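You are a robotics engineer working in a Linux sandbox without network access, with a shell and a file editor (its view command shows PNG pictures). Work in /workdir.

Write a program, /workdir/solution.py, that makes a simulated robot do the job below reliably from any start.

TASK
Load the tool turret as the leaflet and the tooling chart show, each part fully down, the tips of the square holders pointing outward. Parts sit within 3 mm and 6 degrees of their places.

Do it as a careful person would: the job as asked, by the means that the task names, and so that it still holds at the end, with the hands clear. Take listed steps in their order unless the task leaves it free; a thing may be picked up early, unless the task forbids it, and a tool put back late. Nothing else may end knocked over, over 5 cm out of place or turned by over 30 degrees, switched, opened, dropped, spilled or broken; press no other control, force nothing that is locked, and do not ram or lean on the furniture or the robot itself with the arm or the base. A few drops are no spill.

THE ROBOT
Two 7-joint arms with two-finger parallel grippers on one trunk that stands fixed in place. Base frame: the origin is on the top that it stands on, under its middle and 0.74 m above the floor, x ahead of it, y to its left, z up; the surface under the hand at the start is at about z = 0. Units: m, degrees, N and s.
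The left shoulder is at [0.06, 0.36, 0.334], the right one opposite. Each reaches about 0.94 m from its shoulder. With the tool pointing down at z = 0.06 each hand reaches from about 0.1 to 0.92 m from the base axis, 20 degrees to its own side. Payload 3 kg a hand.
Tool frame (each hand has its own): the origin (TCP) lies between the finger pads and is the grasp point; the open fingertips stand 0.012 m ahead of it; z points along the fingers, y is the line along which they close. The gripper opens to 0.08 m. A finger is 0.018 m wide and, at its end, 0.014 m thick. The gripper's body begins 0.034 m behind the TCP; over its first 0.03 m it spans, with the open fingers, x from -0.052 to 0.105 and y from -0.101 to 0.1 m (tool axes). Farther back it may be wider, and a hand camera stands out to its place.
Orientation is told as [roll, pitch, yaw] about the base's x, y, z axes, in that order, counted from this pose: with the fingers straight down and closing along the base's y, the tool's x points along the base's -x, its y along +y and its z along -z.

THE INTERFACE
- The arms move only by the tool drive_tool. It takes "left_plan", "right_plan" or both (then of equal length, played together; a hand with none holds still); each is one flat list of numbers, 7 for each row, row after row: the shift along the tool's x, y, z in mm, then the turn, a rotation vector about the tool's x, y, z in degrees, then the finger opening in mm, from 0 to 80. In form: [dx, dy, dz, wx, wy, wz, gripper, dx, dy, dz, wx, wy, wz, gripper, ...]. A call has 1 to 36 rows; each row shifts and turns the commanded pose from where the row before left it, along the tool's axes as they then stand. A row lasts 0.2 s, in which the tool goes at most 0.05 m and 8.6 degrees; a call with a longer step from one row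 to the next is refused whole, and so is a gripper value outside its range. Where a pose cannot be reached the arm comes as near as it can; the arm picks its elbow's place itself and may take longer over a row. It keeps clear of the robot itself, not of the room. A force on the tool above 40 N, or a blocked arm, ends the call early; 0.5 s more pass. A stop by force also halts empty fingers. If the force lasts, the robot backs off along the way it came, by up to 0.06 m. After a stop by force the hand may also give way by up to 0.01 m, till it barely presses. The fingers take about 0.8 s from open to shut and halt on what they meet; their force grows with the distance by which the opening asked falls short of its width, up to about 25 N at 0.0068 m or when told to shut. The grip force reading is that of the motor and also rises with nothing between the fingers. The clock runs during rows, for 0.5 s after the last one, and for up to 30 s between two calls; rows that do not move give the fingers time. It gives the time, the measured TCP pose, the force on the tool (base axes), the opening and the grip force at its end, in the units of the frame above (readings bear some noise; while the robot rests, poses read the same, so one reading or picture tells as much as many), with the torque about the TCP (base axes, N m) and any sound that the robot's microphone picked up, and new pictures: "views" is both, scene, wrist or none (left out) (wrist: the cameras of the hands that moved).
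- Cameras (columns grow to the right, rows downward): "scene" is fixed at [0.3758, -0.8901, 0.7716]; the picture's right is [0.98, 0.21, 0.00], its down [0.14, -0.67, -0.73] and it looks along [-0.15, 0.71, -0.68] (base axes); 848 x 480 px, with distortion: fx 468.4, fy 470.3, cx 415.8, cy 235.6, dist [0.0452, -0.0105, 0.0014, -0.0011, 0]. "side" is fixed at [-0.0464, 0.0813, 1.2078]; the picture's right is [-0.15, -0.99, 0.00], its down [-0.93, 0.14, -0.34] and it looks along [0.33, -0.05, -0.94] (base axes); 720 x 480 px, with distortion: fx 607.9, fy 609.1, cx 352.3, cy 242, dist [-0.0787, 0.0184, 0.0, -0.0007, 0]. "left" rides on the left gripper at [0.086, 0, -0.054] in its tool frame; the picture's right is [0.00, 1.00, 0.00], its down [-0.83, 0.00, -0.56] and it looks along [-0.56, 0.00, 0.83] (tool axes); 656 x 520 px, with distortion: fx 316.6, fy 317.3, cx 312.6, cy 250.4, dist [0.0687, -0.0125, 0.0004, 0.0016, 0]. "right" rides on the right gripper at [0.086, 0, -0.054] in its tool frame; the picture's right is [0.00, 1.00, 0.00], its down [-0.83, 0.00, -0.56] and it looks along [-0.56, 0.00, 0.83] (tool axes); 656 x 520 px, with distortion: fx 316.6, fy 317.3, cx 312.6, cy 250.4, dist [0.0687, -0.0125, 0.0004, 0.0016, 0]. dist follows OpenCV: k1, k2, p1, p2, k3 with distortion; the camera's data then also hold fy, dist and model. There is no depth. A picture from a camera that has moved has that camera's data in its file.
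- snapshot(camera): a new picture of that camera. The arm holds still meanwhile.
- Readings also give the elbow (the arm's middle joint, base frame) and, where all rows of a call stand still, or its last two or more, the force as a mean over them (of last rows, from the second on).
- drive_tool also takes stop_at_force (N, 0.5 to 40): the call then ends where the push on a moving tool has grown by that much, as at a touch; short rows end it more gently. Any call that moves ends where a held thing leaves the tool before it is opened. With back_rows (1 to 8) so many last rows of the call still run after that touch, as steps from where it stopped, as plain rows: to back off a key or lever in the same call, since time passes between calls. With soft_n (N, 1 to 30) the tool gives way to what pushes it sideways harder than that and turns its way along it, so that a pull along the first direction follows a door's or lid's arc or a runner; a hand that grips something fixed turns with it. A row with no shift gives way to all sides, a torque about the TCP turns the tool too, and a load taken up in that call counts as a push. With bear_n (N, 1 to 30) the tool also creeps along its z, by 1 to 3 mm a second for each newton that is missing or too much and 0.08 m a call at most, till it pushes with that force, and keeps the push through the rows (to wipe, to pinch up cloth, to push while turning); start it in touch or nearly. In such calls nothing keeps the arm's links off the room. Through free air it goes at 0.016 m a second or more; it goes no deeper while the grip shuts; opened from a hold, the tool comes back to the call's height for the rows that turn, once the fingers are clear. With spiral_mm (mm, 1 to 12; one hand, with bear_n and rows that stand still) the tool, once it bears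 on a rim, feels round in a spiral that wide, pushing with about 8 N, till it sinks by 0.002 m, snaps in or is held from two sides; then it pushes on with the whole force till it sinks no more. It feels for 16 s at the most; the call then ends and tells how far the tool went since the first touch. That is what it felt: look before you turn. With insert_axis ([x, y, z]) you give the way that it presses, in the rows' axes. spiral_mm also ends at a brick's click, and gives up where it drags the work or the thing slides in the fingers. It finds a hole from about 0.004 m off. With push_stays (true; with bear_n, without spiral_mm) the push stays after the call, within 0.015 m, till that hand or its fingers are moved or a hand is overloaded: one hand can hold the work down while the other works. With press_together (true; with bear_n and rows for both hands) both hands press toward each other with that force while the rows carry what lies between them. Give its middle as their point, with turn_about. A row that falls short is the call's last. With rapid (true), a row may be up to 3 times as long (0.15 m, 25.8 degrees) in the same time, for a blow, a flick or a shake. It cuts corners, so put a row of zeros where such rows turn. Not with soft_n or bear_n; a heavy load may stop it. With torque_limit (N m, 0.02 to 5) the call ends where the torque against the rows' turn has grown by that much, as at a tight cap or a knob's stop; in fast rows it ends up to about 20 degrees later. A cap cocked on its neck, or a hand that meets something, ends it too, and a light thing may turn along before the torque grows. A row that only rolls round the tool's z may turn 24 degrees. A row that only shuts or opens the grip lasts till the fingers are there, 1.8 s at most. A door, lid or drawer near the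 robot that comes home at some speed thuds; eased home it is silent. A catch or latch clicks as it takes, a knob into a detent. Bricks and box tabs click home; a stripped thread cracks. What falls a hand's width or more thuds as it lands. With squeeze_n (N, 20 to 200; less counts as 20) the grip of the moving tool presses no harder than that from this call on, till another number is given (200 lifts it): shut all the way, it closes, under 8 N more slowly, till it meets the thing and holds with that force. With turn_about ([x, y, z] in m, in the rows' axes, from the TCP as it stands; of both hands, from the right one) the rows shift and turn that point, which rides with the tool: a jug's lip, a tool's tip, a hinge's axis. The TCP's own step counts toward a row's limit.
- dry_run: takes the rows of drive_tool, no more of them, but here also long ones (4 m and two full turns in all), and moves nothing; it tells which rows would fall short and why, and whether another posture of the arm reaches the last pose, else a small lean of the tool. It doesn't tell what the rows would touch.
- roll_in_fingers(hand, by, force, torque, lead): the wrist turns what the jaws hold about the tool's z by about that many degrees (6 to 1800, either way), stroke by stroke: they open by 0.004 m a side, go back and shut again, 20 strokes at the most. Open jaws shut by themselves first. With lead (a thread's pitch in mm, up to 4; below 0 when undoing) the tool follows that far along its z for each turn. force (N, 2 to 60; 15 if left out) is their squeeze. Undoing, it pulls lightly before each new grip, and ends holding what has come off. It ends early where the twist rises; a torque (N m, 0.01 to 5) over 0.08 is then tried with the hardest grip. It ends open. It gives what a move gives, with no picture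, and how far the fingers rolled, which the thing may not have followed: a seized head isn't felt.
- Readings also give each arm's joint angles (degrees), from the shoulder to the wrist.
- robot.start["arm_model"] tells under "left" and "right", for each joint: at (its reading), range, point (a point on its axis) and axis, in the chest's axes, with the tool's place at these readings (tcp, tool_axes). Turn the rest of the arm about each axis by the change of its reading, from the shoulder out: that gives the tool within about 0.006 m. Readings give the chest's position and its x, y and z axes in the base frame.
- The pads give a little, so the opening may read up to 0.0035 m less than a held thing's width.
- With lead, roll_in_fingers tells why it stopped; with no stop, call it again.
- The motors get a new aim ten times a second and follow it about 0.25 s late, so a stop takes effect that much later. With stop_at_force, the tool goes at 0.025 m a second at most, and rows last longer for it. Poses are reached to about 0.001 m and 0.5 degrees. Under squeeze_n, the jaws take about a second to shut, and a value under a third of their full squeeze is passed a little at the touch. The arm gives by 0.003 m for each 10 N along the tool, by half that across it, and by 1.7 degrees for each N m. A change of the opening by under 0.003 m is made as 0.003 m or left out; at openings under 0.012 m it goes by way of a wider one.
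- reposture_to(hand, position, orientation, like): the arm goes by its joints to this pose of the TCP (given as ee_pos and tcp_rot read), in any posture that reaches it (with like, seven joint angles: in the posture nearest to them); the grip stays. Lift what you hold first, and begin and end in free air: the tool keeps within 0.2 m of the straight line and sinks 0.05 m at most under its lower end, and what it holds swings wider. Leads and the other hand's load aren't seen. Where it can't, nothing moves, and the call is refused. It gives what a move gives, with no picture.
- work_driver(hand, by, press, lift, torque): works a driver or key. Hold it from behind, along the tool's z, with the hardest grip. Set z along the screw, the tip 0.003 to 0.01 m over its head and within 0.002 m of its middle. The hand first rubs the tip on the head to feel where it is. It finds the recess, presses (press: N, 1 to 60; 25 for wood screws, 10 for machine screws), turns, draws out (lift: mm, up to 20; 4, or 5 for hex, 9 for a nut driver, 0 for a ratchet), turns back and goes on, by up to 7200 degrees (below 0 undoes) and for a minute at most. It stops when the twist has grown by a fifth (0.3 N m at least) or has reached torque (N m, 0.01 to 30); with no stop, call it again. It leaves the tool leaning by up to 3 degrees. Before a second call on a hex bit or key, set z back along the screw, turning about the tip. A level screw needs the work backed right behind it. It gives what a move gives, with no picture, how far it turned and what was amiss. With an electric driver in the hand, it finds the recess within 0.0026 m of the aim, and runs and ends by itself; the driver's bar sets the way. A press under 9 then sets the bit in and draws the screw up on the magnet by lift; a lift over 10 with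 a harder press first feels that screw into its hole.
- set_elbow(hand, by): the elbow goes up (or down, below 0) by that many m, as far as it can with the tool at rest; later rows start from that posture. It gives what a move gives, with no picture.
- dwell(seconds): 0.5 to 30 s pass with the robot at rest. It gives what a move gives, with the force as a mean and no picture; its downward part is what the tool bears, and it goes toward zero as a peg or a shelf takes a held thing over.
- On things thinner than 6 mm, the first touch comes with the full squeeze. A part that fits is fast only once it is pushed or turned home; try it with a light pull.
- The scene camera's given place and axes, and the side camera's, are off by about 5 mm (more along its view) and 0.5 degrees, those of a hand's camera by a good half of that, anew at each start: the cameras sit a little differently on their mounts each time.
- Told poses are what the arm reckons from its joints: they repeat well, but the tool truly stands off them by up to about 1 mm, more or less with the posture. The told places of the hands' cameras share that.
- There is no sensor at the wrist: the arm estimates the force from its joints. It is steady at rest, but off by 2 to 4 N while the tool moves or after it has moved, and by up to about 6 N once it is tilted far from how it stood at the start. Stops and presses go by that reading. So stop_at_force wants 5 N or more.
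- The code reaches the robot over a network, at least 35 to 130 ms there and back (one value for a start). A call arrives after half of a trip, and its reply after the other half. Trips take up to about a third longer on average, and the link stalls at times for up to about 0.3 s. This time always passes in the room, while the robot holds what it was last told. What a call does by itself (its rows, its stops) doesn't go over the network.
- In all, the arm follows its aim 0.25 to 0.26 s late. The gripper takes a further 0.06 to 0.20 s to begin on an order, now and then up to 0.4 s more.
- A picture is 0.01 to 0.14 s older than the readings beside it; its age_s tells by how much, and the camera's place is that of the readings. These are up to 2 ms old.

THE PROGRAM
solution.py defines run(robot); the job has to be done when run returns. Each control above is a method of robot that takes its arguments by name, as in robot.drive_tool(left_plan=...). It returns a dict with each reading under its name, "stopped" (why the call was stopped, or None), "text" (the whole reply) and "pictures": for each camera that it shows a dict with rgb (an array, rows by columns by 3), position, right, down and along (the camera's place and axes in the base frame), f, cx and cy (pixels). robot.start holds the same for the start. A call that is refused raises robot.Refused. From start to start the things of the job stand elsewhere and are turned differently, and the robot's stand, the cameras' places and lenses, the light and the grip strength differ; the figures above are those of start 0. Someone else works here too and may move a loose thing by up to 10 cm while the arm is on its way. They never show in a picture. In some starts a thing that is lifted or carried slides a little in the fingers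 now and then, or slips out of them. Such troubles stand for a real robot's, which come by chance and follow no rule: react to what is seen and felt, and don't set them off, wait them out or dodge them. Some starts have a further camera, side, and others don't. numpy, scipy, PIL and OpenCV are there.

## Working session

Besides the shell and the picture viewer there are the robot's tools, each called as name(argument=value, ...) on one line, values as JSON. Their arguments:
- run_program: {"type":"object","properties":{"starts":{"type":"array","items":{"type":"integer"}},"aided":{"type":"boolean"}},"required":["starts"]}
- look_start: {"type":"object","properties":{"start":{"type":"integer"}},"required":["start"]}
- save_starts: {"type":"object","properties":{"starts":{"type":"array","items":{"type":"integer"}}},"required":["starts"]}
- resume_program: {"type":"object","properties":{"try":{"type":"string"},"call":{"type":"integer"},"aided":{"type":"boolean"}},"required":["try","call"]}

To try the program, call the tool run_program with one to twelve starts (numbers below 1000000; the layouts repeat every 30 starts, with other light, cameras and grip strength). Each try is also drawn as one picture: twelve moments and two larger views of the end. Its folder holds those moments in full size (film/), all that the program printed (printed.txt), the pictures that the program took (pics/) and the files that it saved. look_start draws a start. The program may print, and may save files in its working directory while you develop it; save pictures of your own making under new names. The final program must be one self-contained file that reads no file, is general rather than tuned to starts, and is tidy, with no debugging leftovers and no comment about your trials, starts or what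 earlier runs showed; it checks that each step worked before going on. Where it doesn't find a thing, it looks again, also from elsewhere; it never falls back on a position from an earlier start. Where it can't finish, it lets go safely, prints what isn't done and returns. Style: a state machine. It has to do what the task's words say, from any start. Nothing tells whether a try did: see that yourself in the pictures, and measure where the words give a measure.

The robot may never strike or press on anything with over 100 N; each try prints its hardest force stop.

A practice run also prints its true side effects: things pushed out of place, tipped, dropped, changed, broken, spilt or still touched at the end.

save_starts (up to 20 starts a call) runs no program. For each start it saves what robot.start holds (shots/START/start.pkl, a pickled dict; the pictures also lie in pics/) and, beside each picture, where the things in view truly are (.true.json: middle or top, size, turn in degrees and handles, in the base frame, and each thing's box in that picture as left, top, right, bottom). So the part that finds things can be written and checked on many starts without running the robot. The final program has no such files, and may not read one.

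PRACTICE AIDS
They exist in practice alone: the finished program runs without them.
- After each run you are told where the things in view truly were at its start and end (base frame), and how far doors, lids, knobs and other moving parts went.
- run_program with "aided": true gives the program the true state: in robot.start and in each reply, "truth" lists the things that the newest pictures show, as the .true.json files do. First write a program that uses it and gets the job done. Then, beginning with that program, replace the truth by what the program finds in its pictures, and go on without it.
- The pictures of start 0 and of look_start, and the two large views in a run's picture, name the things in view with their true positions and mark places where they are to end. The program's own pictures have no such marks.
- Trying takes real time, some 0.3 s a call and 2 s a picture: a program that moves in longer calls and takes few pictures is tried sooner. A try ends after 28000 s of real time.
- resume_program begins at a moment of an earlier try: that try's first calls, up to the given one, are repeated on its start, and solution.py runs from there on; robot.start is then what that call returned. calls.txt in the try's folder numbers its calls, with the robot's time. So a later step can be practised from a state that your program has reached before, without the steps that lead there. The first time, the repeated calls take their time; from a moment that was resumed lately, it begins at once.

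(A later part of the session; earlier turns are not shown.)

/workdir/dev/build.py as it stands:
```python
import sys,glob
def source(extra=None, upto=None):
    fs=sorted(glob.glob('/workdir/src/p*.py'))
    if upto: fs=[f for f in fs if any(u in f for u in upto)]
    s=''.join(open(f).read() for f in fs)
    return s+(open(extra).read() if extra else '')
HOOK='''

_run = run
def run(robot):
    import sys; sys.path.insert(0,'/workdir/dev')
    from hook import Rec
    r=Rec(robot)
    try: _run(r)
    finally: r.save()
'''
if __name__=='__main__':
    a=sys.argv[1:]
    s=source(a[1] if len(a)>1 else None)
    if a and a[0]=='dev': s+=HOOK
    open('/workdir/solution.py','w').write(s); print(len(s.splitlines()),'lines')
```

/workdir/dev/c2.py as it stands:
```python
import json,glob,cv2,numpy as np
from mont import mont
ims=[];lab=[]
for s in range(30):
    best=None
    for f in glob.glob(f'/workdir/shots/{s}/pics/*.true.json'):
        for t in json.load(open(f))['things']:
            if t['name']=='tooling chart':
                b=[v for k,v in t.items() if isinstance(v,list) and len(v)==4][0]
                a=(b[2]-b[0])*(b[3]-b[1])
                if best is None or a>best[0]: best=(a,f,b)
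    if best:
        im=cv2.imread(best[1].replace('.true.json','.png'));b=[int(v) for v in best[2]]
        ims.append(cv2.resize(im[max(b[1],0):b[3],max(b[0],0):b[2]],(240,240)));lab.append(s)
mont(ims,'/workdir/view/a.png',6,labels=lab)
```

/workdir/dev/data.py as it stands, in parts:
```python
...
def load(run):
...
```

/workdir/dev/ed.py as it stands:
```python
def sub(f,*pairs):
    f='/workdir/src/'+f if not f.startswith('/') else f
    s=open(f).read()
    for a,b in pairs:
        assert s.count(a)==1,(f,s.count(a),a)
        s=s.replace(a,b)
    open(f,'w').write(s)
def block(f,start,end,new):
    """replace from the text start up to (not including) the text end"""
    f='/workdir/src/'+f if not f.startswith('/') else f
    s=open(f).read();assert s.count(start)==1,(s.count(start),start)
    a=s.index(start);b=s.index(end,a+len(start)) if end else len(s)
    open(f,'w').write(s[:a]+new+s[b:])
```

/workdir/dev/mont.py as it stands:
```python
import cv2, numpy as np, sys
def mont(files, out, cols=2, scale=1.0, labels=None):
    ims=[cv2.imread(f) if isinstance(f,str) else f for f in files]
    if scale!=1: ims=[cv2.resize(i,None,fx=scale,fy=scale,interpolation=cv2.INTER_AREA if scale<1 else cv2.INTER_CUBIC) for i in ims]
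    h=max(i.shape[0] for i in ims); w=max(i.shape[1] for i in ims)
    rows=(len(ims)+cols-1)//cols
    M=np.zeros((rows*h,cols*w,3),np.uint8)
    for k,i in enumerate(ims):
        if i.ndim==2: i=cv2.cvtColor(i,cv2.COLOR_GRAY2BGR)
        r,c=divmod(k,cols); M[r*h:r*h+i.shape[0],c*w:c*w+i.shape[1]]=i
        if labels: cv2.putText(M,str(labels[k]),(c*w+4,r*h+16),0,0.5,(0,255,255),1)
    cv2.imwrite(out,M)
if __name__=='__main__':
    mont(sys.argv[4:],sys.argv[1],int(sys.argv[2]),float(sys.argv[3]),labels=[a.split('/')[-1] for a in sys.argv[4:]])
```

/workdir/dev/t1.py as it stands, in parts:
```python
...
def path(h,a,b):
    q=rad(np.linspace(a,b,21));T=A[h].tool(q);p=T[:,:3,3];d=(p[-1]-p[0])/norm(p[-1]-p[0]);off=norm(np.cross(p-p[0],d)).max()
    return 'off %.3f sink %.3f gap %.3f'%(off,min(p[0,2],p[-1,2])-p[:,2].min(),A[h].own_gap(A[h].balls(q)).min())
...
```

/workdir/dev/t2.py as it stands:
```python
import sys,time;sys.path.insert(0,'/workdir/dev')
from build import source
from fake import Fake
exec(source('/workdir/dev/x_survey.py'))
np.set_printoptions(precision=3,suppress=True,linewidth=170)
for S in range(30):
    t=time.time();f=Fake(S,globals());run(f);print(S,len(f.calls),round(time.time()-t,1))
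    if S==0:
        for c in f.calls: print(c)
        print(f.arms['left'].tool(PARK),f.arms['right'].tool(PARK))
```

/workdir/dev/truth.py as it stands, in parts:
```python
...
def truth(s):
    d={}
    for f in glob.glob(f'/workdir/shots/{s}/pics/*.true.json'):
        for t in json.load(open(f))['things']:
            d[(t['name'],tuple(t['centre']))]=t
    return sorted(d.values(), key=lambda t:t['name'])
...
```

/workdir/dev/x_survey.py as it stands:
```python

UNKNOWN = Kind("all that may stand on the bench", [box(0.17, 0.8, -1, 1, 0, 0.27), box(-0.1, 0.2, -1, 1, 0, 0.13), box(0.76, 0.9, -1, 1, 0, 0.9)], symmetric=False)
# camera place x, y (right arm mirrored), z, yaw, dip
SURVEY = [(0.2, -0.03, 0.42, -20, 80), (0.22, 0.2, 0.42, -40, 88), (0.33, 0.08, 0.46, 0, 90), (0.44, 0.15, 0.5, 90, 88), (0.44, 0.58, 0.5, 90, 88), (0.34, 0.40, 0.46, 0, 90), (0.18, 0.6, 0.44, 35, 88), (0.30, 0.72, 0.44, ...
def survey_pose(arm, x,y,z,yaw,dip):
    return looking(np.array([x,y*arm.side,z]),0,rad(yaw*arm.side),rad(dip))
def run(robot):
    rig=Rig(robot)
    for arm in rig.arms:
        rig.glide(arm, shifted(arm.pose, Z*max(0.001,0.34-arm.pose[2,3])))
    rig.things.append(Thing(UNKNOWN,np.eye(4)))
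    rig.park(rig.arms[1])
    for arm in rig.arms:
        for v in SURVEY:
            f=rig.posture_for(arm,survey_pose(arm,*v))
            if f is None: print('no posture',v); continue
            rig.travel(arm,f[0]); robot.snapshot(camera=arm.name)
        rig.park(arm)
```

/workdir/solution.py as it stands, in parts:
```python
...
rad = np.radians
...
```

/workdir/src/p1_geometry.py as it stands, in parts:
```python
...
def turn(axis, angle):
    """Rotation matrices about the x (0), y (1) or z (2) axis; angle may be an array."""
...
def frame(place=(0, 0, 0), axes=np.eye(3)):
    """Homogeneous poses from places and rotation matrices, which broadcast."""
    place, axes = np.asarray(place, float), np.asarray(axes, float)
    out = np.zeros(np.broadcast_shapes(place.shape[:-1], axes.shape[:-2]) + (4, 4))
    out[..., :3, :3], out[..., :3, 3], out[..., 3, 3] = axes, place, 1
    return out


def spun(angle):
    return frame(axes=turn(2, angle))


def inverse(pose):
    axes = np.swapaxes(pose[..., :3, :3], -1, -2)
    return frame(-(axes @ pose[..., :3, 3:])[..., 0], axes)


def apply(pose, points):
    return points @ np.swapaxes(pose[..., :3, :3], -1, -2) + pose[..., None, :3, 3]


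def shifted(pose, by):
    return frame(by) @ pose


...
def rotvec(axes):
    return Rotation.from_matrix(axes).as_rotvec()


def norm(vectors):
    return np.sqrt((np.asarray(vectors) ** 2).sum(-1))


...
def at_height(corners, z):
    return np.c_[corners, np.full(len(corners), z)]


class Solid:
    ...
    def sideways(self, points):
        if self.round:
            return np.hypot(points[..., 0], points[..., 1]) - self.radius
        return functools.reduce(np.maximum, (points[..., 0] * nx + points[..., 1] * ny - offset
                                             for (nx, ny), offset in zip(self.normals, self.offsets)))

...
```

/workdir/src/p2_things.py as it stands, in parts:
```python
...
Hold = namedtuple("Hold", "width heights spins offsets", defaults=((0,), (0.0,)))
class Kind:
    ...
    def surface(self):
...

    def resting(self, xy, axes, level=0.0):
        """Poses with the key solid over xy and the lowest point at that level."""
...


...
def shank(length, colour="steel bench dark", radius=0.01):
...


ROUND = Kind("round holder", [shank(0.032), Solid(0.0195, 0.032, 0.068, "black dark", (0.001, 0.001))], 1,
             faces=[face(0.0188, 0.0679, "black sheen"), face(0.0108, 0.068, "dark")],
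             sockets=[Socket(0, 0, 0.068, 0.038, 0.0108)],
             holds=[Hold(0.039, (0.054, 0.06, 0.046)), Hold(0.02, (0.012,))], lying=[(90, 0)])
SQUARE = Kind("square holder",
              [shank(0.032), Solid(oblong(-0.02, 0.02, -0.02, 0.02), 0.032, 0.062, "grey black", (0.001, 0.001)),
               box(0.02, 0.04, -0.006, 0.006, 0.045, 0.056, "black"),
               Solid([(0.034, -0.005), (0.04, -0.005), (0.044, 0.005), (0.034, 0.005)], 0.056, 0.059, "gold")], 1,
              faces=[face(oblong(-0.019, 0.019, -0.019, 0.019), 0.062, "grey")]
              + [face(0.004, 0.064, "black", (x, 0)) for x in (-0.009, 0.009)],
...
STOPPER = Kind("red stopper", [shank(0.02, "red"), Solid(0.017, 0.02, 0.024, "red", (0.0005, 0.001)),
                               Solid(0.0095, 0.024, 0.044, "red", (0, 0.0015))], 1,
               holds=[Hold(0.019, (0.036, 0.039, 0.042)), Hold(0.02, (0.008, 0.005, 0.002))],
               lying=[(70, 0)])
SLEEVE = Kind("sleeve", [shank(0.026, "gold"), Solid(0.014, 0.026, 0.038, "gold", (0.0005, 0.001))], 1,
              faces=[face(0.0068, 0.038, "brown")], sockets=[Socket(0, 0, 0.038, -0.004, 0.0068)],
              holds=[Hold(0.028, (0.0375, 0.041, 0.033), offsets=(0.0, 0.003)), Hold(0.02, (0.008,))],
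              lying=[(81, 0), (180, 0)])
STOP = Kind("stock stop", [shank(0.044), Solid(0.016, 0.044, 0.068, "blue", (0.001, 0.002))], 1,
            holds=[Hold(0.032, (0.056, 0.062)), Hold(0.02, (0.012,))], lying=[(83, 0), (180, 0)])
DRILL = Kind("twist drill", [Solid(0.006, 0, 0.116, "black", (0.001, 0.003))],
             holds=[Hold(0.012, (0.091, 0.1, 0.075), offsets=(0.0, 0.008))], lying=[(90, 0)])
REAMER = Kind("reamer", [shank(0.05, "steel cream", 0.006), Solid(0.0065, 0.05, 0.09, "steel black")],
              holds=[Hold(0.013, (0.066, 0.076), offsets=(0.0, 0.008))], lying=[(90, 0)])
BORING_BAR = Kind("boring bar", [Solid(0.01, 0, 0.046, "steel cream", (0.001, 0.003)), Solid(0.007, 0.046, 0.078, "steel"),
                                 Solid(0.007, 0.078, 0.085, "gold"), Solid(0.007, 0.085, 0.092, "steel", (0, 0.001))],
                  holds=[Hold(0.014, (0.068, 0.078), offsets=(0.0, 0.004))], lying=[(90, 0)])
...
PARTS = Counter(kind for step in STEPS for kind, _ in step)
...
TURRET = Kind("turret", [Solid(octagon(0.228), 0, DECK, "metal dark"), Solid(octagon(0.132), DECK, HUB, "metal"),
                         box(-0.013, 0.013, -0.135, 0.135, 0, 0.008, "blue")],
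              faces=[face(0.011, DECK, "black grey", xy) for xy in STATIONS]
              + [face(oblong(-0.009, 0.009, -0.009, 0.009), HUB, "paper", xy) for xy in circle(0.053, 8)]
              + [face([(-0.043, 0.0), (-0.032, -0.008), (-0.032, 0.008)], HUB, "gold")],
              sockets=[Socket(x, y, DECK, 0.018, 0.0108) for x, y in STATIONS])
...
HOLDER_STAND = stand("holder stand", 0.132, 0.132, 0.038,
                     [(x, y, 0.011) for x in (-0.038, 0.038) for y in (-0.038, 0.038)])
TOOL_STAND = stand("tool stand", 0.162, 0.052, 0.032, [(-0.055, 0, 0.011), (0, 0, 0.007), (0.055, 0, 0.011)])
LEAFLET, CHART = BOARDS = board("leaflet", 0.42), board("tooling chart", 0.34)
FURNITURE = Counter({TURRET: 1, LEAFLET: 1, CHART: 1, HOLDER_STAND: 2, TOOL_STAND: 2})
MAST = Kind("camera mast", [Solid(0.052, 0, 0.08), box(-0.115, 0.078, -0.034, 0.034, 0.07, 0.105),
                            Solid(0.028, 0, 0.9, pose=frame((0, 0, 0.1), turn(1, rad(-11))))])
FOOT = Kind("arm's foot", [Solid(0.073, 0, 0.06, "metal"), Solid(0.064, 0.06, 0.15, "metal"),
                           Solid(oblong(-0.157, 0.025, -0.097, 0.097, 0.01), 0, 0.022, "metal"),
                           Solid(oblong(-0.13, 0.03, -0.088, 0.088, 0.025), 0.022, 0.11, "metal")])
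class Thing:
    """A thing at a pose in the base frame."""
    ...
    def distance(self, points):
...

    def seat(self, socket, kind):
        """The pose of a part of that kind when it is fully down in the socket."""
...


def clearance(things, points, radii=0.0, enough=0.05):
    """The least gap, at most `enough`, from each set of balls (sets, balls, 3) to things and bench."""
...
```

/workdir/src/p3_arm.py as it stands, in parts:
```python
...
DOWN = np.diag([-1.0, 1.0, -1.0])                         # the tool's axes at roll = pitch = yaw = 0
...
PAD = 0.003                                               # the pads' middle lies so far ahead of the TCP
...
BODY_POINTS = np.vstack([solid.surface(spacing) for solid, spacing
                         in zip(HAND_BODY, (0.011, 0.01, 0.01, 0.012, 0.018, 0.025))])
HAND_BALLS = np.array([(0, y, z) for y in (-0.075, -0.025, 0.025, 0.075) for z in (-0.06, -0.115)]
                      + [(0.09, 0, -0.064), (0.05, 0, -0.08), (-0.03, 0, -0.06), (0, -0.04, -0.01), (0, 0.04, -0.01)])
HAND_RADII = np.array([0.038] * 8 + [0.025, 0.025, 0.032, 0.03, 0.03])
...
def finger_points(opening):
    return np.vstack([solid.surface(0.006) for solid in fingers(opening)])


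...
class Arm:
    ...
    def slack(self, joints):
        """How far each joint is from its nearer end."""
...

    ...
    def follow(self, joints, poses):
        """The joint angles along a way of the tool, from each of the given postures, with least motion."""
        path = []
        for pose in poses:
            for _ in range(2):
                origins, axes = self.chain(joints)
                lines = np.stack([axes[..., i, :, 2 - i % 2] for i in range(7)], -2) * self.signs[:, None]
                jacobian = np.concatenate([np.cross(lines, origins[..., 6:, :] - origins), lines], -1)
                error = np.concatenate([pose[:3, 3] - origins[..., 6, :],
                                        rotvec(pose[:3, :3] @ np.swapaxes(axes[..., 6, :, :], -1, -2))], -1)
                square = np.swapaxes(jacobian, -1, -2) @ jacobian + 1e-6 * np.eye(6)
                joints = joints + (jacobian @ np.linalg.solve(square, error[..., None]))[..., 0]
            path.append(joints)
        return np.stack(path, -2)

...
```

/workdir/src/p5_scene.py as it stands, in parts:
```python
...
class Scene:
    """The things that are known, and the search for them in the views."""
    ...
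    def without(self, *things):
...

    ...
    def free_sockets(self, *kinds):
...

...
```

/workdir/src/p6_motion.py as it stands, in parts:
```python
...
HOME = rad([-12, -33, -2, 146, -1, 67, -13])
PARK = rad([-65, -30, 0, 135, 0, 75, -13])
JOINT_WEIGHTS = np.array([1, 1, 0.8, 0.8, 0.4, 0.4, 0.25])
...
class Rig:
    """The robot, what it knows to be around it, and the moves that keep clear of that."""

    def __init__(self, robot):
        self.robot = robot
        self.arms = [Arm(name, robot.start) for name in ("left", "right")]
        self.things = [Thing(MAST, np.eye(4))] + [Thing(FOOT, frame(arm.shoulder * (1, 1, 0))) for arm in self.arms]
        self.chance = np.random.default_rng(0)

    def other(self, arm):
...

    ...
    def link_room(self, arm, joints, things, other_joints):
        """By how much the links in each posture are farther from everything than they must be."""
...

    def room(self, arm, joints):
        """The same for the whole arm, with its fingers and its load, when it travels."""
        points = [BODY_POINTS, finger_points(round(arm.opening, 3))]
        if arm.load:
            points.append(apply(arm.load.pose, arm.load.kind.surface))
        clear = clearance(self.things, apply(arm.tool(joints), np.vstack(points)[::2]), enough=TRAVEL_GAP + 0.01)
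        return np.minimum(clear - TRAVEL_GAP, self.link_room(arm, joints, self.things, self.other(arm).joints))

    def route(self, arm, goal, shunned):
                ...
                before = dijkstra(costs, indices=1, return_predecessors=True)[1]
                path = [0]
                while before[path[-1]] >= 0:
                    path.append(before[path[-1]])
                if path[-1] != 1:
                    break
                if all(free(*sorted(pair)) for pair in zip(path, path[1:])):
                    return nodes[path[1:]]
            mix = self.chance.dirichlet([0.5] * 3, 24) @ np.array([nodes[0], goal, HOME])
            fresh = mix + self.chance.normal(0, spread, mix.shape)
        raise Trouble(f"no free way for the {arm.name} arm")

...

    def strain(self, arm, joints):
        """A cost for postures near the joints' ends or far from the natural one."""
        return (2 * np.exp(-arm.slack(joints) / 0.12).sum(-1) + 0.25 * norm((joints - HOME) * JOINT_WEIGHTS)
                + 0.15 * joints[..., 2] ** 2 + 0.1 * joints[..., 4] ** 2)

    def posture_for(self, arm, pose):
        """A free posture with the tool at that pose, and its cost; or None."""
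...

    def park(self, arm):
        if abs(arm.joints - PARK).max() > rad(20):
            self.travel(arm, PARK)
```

View /workdir/view/a.png

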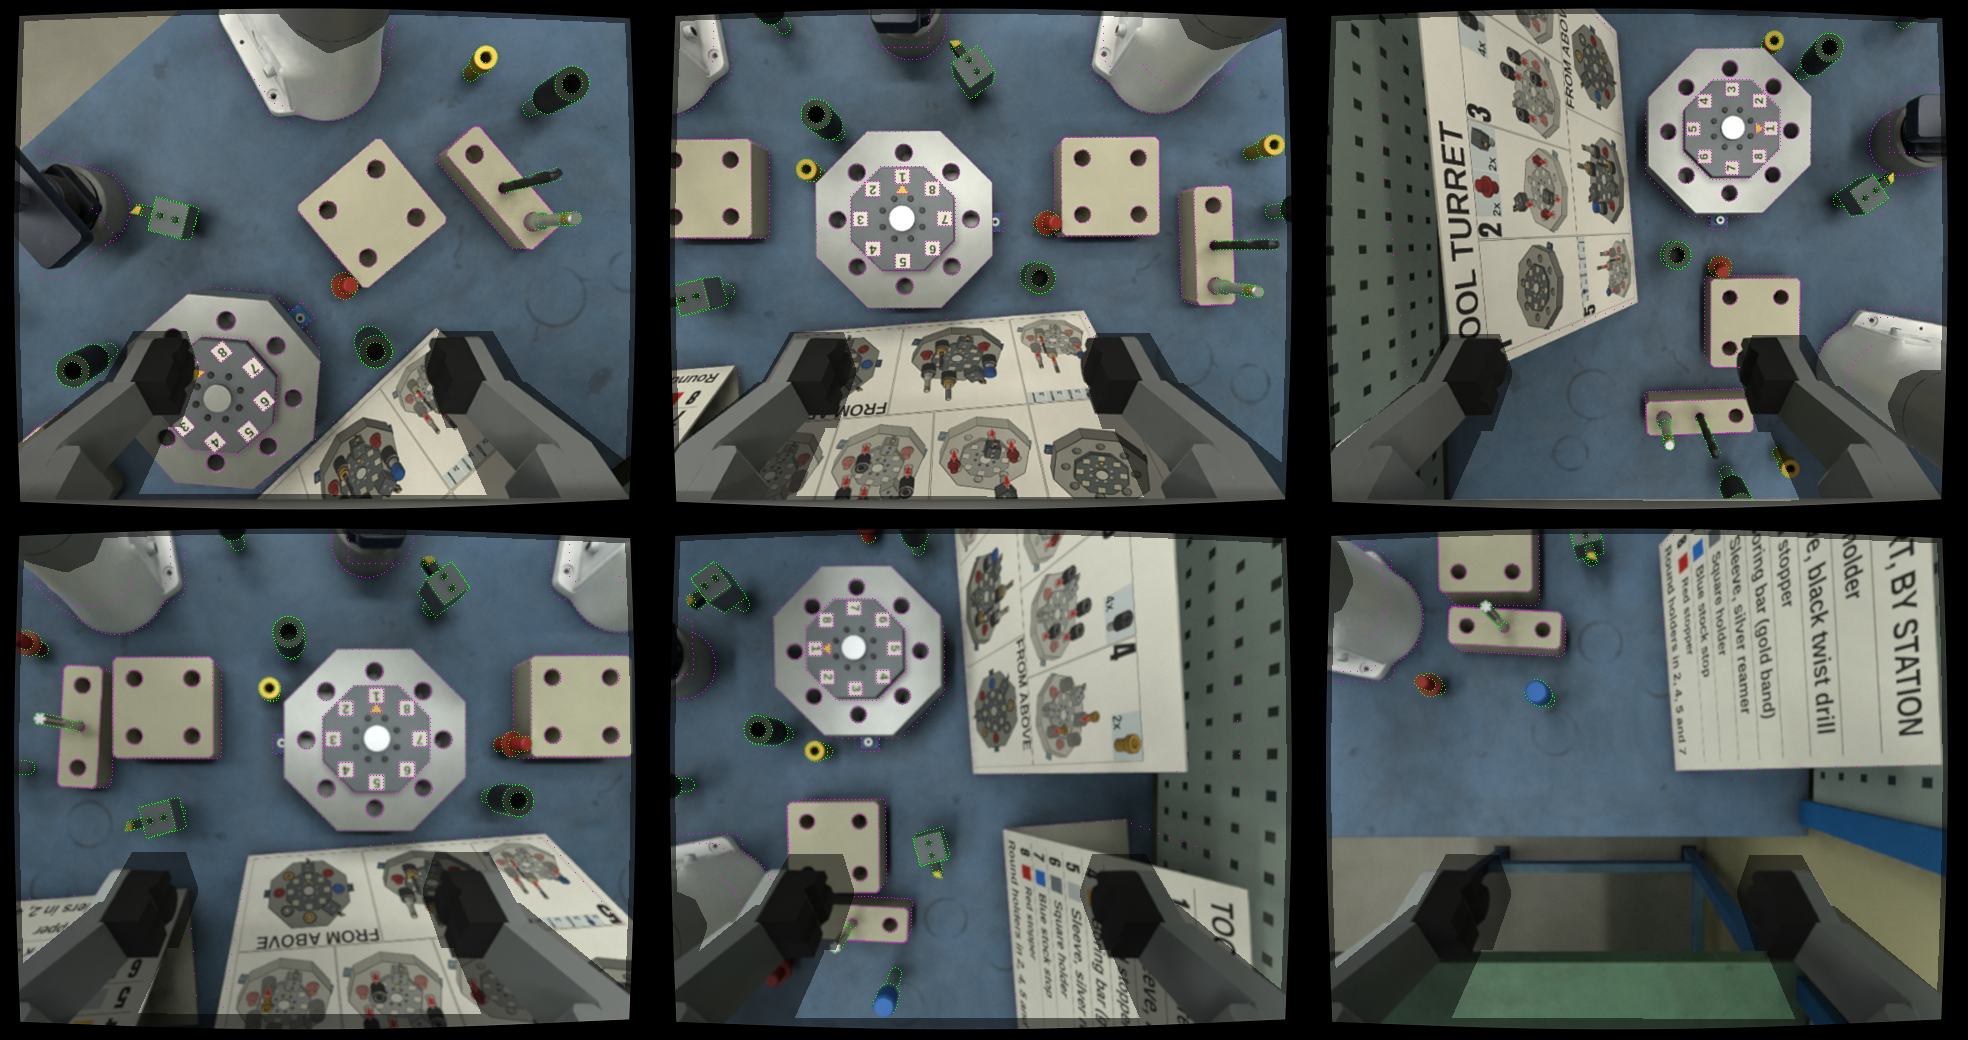

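```bash
cd /workdir/dev; sed -i "s/if t\['name'\]=='tooling chart':/if t['name']=='tooling chart' and 'box' in t:/" c2.py; python c2.py && echo ok
```

```text
ok
```

View /workdir/view/a.png

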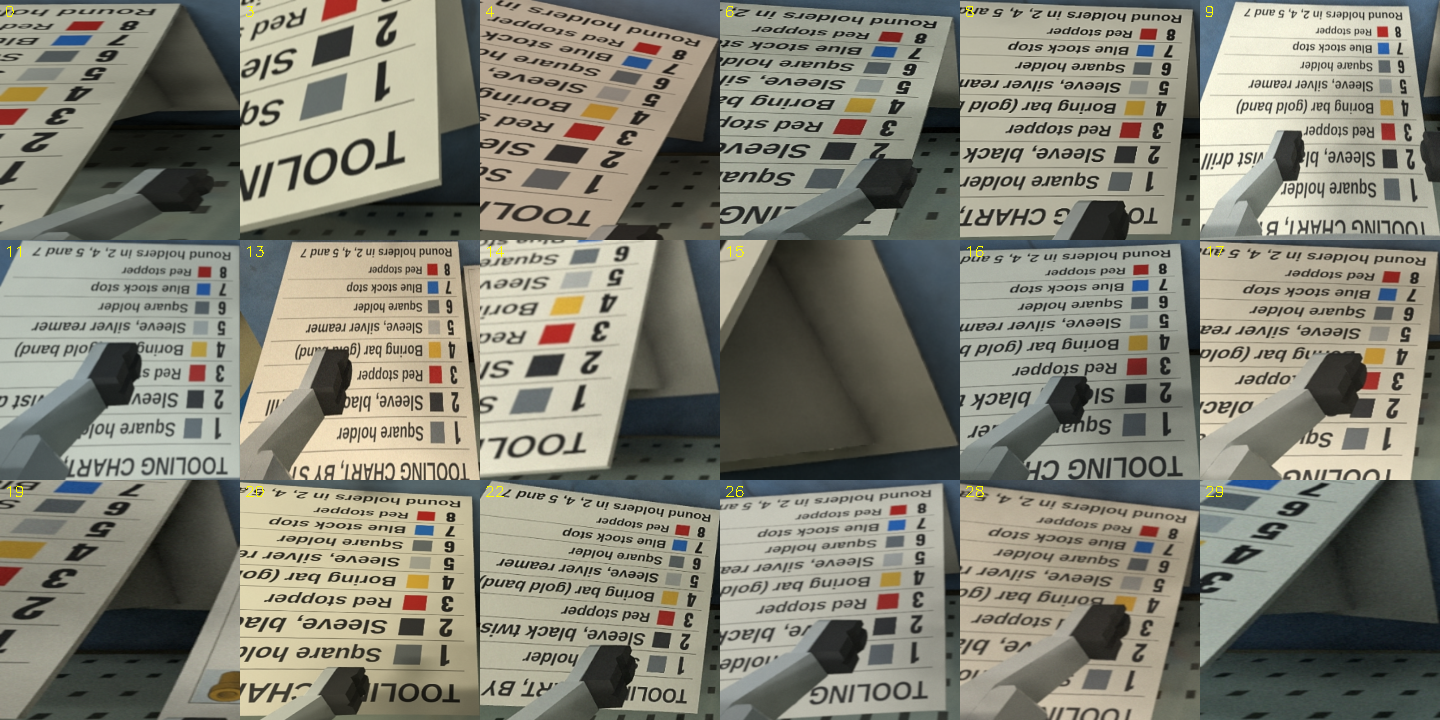

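```bash
cd /workdir/dev; cat > /tmp/e.py <<'EOF'
import sys;sys.path.insert(0,'/workdir/dev')
from ed import *
sub('p3_arm.py',
("""error = np.concatenate([pose[:3, 3] - origins[..., 6, :],
                                        rotvec(pose[:3, :3] @ np.swapaxes""","""error = np.concatenate([pose[..., :3, 3] - origins[..., 6, :],
                                        rotvec(pose[..., :3, :3] @ np.swapaxes"""),
("solid.surface(0.006) for solid in fingers","solid.surface(0.005) for solid in fingers"))
sub('p6_motion.py',
('''    """The robot, what it knows to be around it, and the moves that keep clear of that."""''','''    """The robot, and the moves that keep it clear of the scene."""'''),
("""        self.things = [Thing(MAST, np.eye(4))] + [Thing(FOOT, frame(arm.shoulder * (1, 1, 0))) for arm in self.arms]
        self.chance = np.random.default_rng(0)
""","""        self.scene = Scene(self.arms)
"""),
("""    def room(self, arm, joints):
        \"\"\"The same for the whole arm, with its fingers and its load, when it travels.\"\"\"
""","""    def room(self, arm, joints):
        \"\"\"The same for the whole arm, with its fingers and its load, when it travels.\"\"\"
        things = self.scene.things
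"""),
("clear = clearance(self.things, apply(arm.tool","clear = clearance(things, apply(arm.tool"),
("self.link_room(arm, joints, self.things, self.other(arm).joints)","self.link_room(arm, joints, things, self.other(arm).joints)"),
("self.chance.dirichlet","self.scene.chance.dirichlet"),("self.chance.normal","self.scene.chance.normal"),
)
block('p6_motion.py',"    def strain(self","    def park(",'')
sub('p2_things.py',("lying=[(70, 0)])","lying=[(70, 0), (90, 0)])"),("Hold(0.02, (0.012,))], lying=[(90, 0)])","Hold(0.02, (0.012,))], lying=[(90, 0), (180, 0)])"))
EOF
python /tmp/e.py
cat > /workdir/src/p7_planning.py <<'EOF'


# ---------------------------------------------------------------------------------- planning

Grip = namedtuple("Grip", "cost pose width")              # pose: the tool in the part's frame
Stance = namedtuple("Stance", "cost tool hover")          # hover: the joints with the tool risen
Plan = namedtuple("Plan", "cost arm part width pick goal")
RISE = 0.075
PLAY = 0.003                                              # the least gap between an open finger and its part
SPINS = spun(np.arange(24) * np.pi / 12)


@functools.cache
def grips(kind):
    """The ways to hold a part of that kind."""
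    shape, found = Thing(kind), []
    for hold in kind.holds:
        offsets = {way * offset for offset in hold.offsets for way in (1, -1)}
        for height, offset, spin, tilt in itertools.product(hold.heights, offsets, hold.spins, rad(np.arange(-180, 180, 15))):
            pose = spun(rad(spin)) @ frame((offset, 0, height), turn(1, tilt) @ DOWN) @ frame(-PAD * Z)
            if (offset * np.sin(tilt) > -1e-6 and shape.distance(apply(pose, BODY_POINTS)).min() > 0.004
                    and shape.distance(apply(pose, finger_points(hold.width + 0.002))).min() > 0.0009):
                found.append(Grip(0.25 * hold.heights.index(height) + 80 * abs(offset), pose, hold.width))
    return found


def lean_cost(tools):
    return 1.5 * np.arccos(np.clip(-tools[..., 2, 2], -1, 1)) ** 2


def hand_costs(tools, width, things):
    """The cost of coming down to each tool pose with the fingers just open; inf where there is no room."""
    costs = np.where(tools[:, 2, 2] < 0.05, lean_cost(tools), np.inf)
    for height, weight in ((0, 1), (0.02, 0), (RISE, 0.3)):
        for points, least, scale in ((finger_points(width + 2 * PLAY), 0.0012, 0.002), (BODY_POINTS, 0.006, 0.006)):
            free = np.isfinite(costs)
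            gaps = clearance(things, apply(shifted(tools[free], height * Z), points), enough=least + 4 * scale) - least
            costs[free] += np.where(gaps > 0, 2 * weight * np.exp(-abs(gaps) / scale), np.inf)
    return costs


def opening_for(tool, width, things):
    """The opening that shares the room fairly between the part and its neighbours."""
    for play in (0.008, 0.006, 0.0045):
        points = apply(shifted(tool, 0.004 * Z), finger_points(width + 2 * play))
        if clearance(things, points[None] + (0, 0, 0))[0] > 0.7 * play:
            return width + 2 * play
    return width + 2 * PLAY


class Planner:
    """Chooses arms, grips and postures for looking and for carrying."""

    def __init__(self, rig):
        self.rig, self.scene = rig, rig.scene

    def stance(self, arm, tools, costs, near, things, rise=RISE):
        """The cheapest free posture for one of the tool poses from which the tool can rise; or None."""
        free = np.flatnonzero(np.isfinite(costs))
        postures = [arm.postures(tool, 110 if len(free) < 8 else 50) for tool in tools[free]]
        which = np.repeat(free, [len(joints) for joints in postures])
        joints = np.vstack(postures + [np.zeros((0, 7))])

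        def strain(joints):
            return (np.exp(-arm.slack(joints) / 0.12).sum(-1) + 0.12 * norm((joints - HOME) * JOINT_WEIGHTS)
                    + 0.07 * joints[..., 2] ** 2 + 0.05 * joints[..., 4] ** 2 + 0.1 * norm((joints - near) * JOINT_WEIGHTS))

        order = np.argsort(costs[which] + 2 * strain(joints))
        for first in range(0, min(len(order), 600), 100):
            batch = order[first:first + 100]
            room = self.rig.link_room(arm, joints[batch], things, PARK)
            batch, room = batch[room > 0], room[room > 0]
            if len(batch):
                way = arm.follow(joints[batch], [shifted(tools[which[batch]], share * rise * Z) for share in (0.5, 1)])
                room = np.minimum(room, self.rig.link_room(arm, way[:, -1], things, PARK))
                totals = costs[which[batch]] + strain(joints[batch]) + strain(way[:, -1]) + np.exp(-abs(room) / 0.012)
                totals[(room < 0) | (arm.slack(way).min((1, 2)) < rad(3)) | (arm.slack(joints[batch]).min(1) < rad(3))] = np.inf
                best = totals.argmin()
                if np.isfinite(totals[best]):
                    return Stance(totals[best], tools[which[batch[best]]], way[best, -1])
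        return None

    def viewpoint(self, arm, tools):
        """A stance for the first of the tool poses, or one that costs clearly less; or None."""
        tools = np.reshape(tools, (-1, 4, 4))
        free = clearance(self.scene.things, apply(tools, HAND_BALLS), HAND_RADII) > 0.015
        return self.stance(arm, tools, np.where(free, 0.02 * np.arange(len(tools)), np.inf), arm.joints, self.scene.things, 0)

    def tools(self, kind, poses, grip):
        """The tool poses with which the grip holds a part at any of these poses."""
        poses = np.reshape(poses, (-1, 1, 4, 4))
        return (poses @ (SPINS if kind.symmetric else SPINS[:1]) @ grip).reshape(-1, 4, 4)

    def carry(self, part, goals):
        """The cheapest plan to take the part to the first of the goals that it can get to; or None.

        A goal is an array of poses that are equally good."""
        things, picks = self.scene.without(part), {}

        def pick(number, grip):
            if number not in picks:
                tools = self.tools(part.kind, part.pose, grip.pose)
                costs = hand_costs(tools, grip.width, things)
                stances = {arm: self.stance(arm, tools, costs, arm.joints, things) for arm in self.rig.arms}
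                picks[number] = {arm: stance for arm, stance in stances.items() if stance}
            return picks[number]

        for goal in goals:
            best = None
            bounds = [grip.cost + sum(lean_cost(self.tools(part.kind, poses, grip.pose)).min() for poses in (part.pose, goal))
                      for grip in grips(part.kind)]
            for number in np.argsort(bounds):
                grip = grips(part.kind)[number]
                if bounds[number] > (best.cost - 1.5 if best else 7):
                    break
                if not pick(number, grip):
                    continue
                tools = self.tools(part.kind, goal, grip.pose)
                costs = hand_costs(tools, grip.width, things)
                for arm, start in picks[number].items():
                    end = self.stance(arm, tools, costs, start.hover, things)
                    if end and (not best or grip.cost + start.cost + end.cost < best.cost):
                        best = Plan(grip.cost + start.cost + end.cost, arm, part, grip.width, start, goal)
            if best:
                return best
        return None

    def set_down(self, arm, goal):
        """The stance in which the arm's load is at the goal; or None."""
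        tools = self.tools(arm.load.kind, goal, inverse(arm.load.pose))
        return self.stance(arm, tools, hand_costs(tools, round(arm.opening, 3), self.scene.things), arm.joints, self.scene.things)

    def rests(self, kind, near, ignored=None):
        """Goals where a part can be set aside in the open: standing ones first, then ever more tilted ones."""
        places = at_height(np.mgrid[0.16:0.56:0.02, -0.8:0.8:0.02].reshape(2, -1).T, 0.02)
        room = np.min([thing.distance(places) for thing in self.scene.without(ignored)]
                      + [-self.scene.bench.kind.key.sideways(places) - 0.08], 0)
        reach = np.min([abs(norm(places[:, :2] - arm.shoulder[:2]) - 0.42) for arm in self.rig.arms], 0)
        merit = np.minimum(room, 0.11) - 0.2 * reach - 0.04 * norm(places - near)
        merit[(room < kind.size) | (norm(places[:, :2] - near[:2]) < 0.05)] = -np.inf
        spots = []
        while len(spots) < 4 and np.isfinite(merit.max()):
            spots.append(places[merit.argmax(), :2])
            merit[norm(places[:, :2] - spots[-1]) < 0.12] = -np.inf
        for axes in kind.rests:
            upright = axes[2, 2] > 0.99
            yaws = np.arange(1 if upright and kind.symmetric else 8) * np.pi / 4
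            if axes[2, 2] > -0.9 and not (upright and kind.length > 10 * kind.shank.radius):
                yield from (kind.resting(spot, turn(2, yaws) @ axes) for spot in spots)
            if upright:
                for host, socket in self.scene.free_sockets(HOLDER_STAND, TOOL_STAND):
                    if 0 < socket.radius - kind.shank.radius < 0.002:
                        yield host.seat(socket, kind) @ spun(yaws)
EOF
cat > p1.py <<'EOF'
"""Offline planner test on true layouts."""
import sys,time;sys.path.insert(0,'/workdir/dev')
from build import source
from fake import Fake
from truth import truth
def trace(*a): pass
exec(compile(source(upto=['p0','p1','p2','p3','p4','p5','p6','p7']),'sol','exec'))
np.set_printoptions(precision=3,suppress=True,linewidth=190)
NM={'round tool holder':ROUND,'square tool holder':SQUARE,'blanking stopper':STOPPER,'reducing sleeve':SLEEVE,'stock stop':STOP,'holder stand':HOLDER_STAND,'twist drill':DRILL,'reamer':REAMER,'boring bar':BORING_BAR,'leaflet':LEAFLET,'tooling chart':CHART,'tool stand':TOOL_STAND}
if __name__=='__main__':
    for k in PARTS: print(k.name,len(grips(k)))
    for s in range(30):
        T=truth(s);print(s,Counter(t['name'] for t in T if t['name'] in NM)-Counter(), [t for t in T if t['tilt']>3 and t['name'] in NM]) if s in(13,3) else None
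    print({t['name'] for s in range(30) for t in truth(s)})
    print([ (s,{k.name:n for k,n in (PARTS+FURNITURE-Counter(NM.get(t['name']) for t in truth(s))).items() if k is not TURRET}) for s in range(30)])
EOF
python p1.py
```

```text
square holder 262
red stopper 78
round holder 66
sleeve 141
stock stop 51
boring bar 68
reamer 72
twist drill 95
3 Counter({'round tool holder': 4, 'blanking stopper': 2, 'reducing sleeve': 2, 'square tool holder': 2, 'boring bar': 1, 'leaflet': 1, 'reamer': 1, 'stock stop': 1, 'tooling chart': 1, 'twist drill': 1}) [{'name': 'blanking stopper', 'centre': [0.206, 0.072, 0.022], 'size': [0.034, 0.034, 0.044], 'yaw': -26.0, 'tilt': 180, 'foot_top_z': [0.0, 0.044]}, {'name': 'stock stop', 'centre': [0.166, -0.27, 0.014], 'size': [0.032, 0.032, 0.068], 'yaw': -48.0, 'tilt': 83, 'foot_top_z': [-0.009, 0.037]}]
13 Counter({'round tool holder': 4, 'blanking stopper': 2, 'reducing sleeve': 2, 'square tool holder': 2, 'boring bar': 1, 'leaflet': 1, 'reamer': 1, 'stock stop': 1, 'tooling chart': 1, 'twist drill': 1}) [{'name': 'square tool holder', 'centre': [0.117, -0.532, 0.02], 'size': [0.064, 0.04, 0.065], 'yaw': 122.0, 'tilt': 90, 'foot_top_z': [0.0, 0.04]}]
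{'stock stop', 'reducing sleeve', 'tooling chart', 'reamer', 'holder stand', 'leaflet', 'round tool holder', 'twist drill', 'square tool holder', 'tool stand', 'boring bar', 'blanking stopper'}
[(0, {'holder stand': 2, 'tool stand': 2}), (1, {'tooling chart': 1, 'holder stand': 2, 'tool stand': 1}), (2, {'tooling chart': 1, 'holder stand': 1, 'tool stand': 2}), (3, {'holder stand': 2, 'tool stand': 2}), (4, {'holder stand': 2, 'tool stand': 2}), (5, {'tooling chart': 1, 'holder stand': 2, 'tool stand': 1}), (6, {'holder stand': 2, 'tool stand': 2}), (7, {'tooling chart': 1, 'holder stand': 1, 'tool stand': 2}), (8, {'holder stand': 2, 'tool stand': 2}), (9, {'holder stand': 2, 'tool stand': 2}), (10, {'tooling chart': 1, 'holder stand': 2, 'tool stand': 1}), (11, {'leaflet': 1, 'holder stand': 1, 'tool stand': 2}), (12, {'tooling chart': 1, 'holder stand': 1, 'tool stand': 2}), (13, {'holder stand': 2, 'tool stand': 2}), (14, {'red stopper': 1, 'holder stand': 2, 'tool stand': 1}), (15, {'holder stand': 2, 'tool stand': 2}), (16, {'sleeve': 1, 'holder stand': 2, 'tool stand': 1}), (17, {'leaflet': 1, 'holder stand': 1, 'tool stand': 2}), (18, {'leaflet': 1, 'tooling chart': 1, 'holder stand': 1, 'tool stand': 1}), (19, {'holder stand': 2, 'tool stand': 2}), (20, {'holder stand': 2, 'tool stand': 2}), (21, {'tooling chart': 1, 'holder stand': 1, 'tool stand': 2}), (22, {'holder stand': 2, 'tool stand': 2}), (23, {'sleeve': 1, 'tooling chart': 1, 'holder stand': 1, 'tool stand': 1}), (24, {'tooling chart': 1, 'holder stand': 1, 'tool stand': 2}), (25, {'tooling chart': 1, 'holder stand': 2, 'tool stand': 1}), (26, {'holder stand': 2, 'tool stand': 2}), (27, {'tooling chart': 1, 'holder stand': 2, 'tool stand': 1}), (28, {'holder stand': 2, 'tool stand': 2}), (29, {'holder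 stand': 2, 'tool stand': 2})]
```

```bash
cd /workdir/dev; python - <<'EOF'
from ed import *
sub('/workdir/dev/x_survey.py',(", symmetric=False",""),("rig.things.append","planner=Planner(rig);rig.scene.things.append"),("rig.posture_for(arm,survey_pose(arm,*v))","planner.viewpoint(arm,survey_pose(arm,*v))"),("f[0]","f.hover"))
EOF
timeout 500 python t2.py 2>&1 | tail -75 | cut -c1-150 | awk 'NR<45 || NR>68'; cd ..; python dev/build.py dev dev/x_survey.py
```

```text
('drive', 'left', 1)
('drive', 'right', 3)
('post', 'right', array([-22,  -8,   2, 117,  -1,  71,   7]))
('post', 'right', array([-65, -30,   0, 135,   0,  75, -13]))
('post', 'left', array([ 27,  -6,  30, 122,  17,  83,  32]))
('snap', 'left')
('post', 'left', array([ 24, -29,  17, 145,   6,  96,  -4]))
('snap', 'left')
('post', 'left', array([ 15,  -6,  18, 119,  19,  97,  29]))
('snap', 'left')
('post', 'left', array([  6, -31,   4, 142,  37,  68,  86]))
('snap', 'left')
('post', 'left', array([-24,  -4, -21, 111,  21,  96,  44]))
('snap', 'left')
('post', 'left', array([ -3, -18,  -2, 131,  -3, 101,  -4]))
('snap', 'left')
('post', 'left', array([-17, -27, -32, 137, -18,  99,  -4]))
('snap', 'left')
('post', 'left', array([-43,  -2,   0, 117, -21,  89, -37]))
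('snap', 'left')
('post', 'left', array([-65, -30,   0, 135,   0,  75, -13]))
('post', 'right', array([-19, -18,  15, 129,   9,  79,   9]))
('post', 'right', array([ 27,  -6,  30, 122,  17,  83,  32]))
('snap', 'right')
('post', 'right', array([ 24, -29,  17, 145,   6,  96,  -4]))
('snap', 'right')
('post', 'right', array([ 15,  -6,  18, 119,  19,  97,  29]))
('snap', 'right')
('post', 'right', array([  6, -31,   4, 142,  37,  68,  86]))
('snap', 'right')
('post', 'right', array([-24,  -4, -21, 111,  21,  96,  44]))
('snap', 'right')
('post', 'right', array([ -3, -18,  -2, 131,  -3, 101,  -4]))
('snap', 'right')
('post', 'right', array([-17, -27, -32, 137, -18,  99,  -4]))
('snap', 'right')
('post', 'right', array([-43,  -2,   0, 117, -21,  89, -37]))
('snap', 'right')
('post', 'right', array([-65, -30,   0, 135,   0,  75, -13]))
[[-0.616 -0.788  0.     0.226]
 [-0.788  0.616  0.     0.717]
 [ 0.    -0.    -1.     0.422]
 [ 0.     0.     0.     1.   ]] [[-0.616  0.788  0.     0.226]
 [ 0.788  0.616 -0.    -0.717]
23 39 0.5
24 38 0.5
25 40 0.6
26 38 0.6
27 40 0.6
28 40 0.5
29 39 0.5
1300 lines
```

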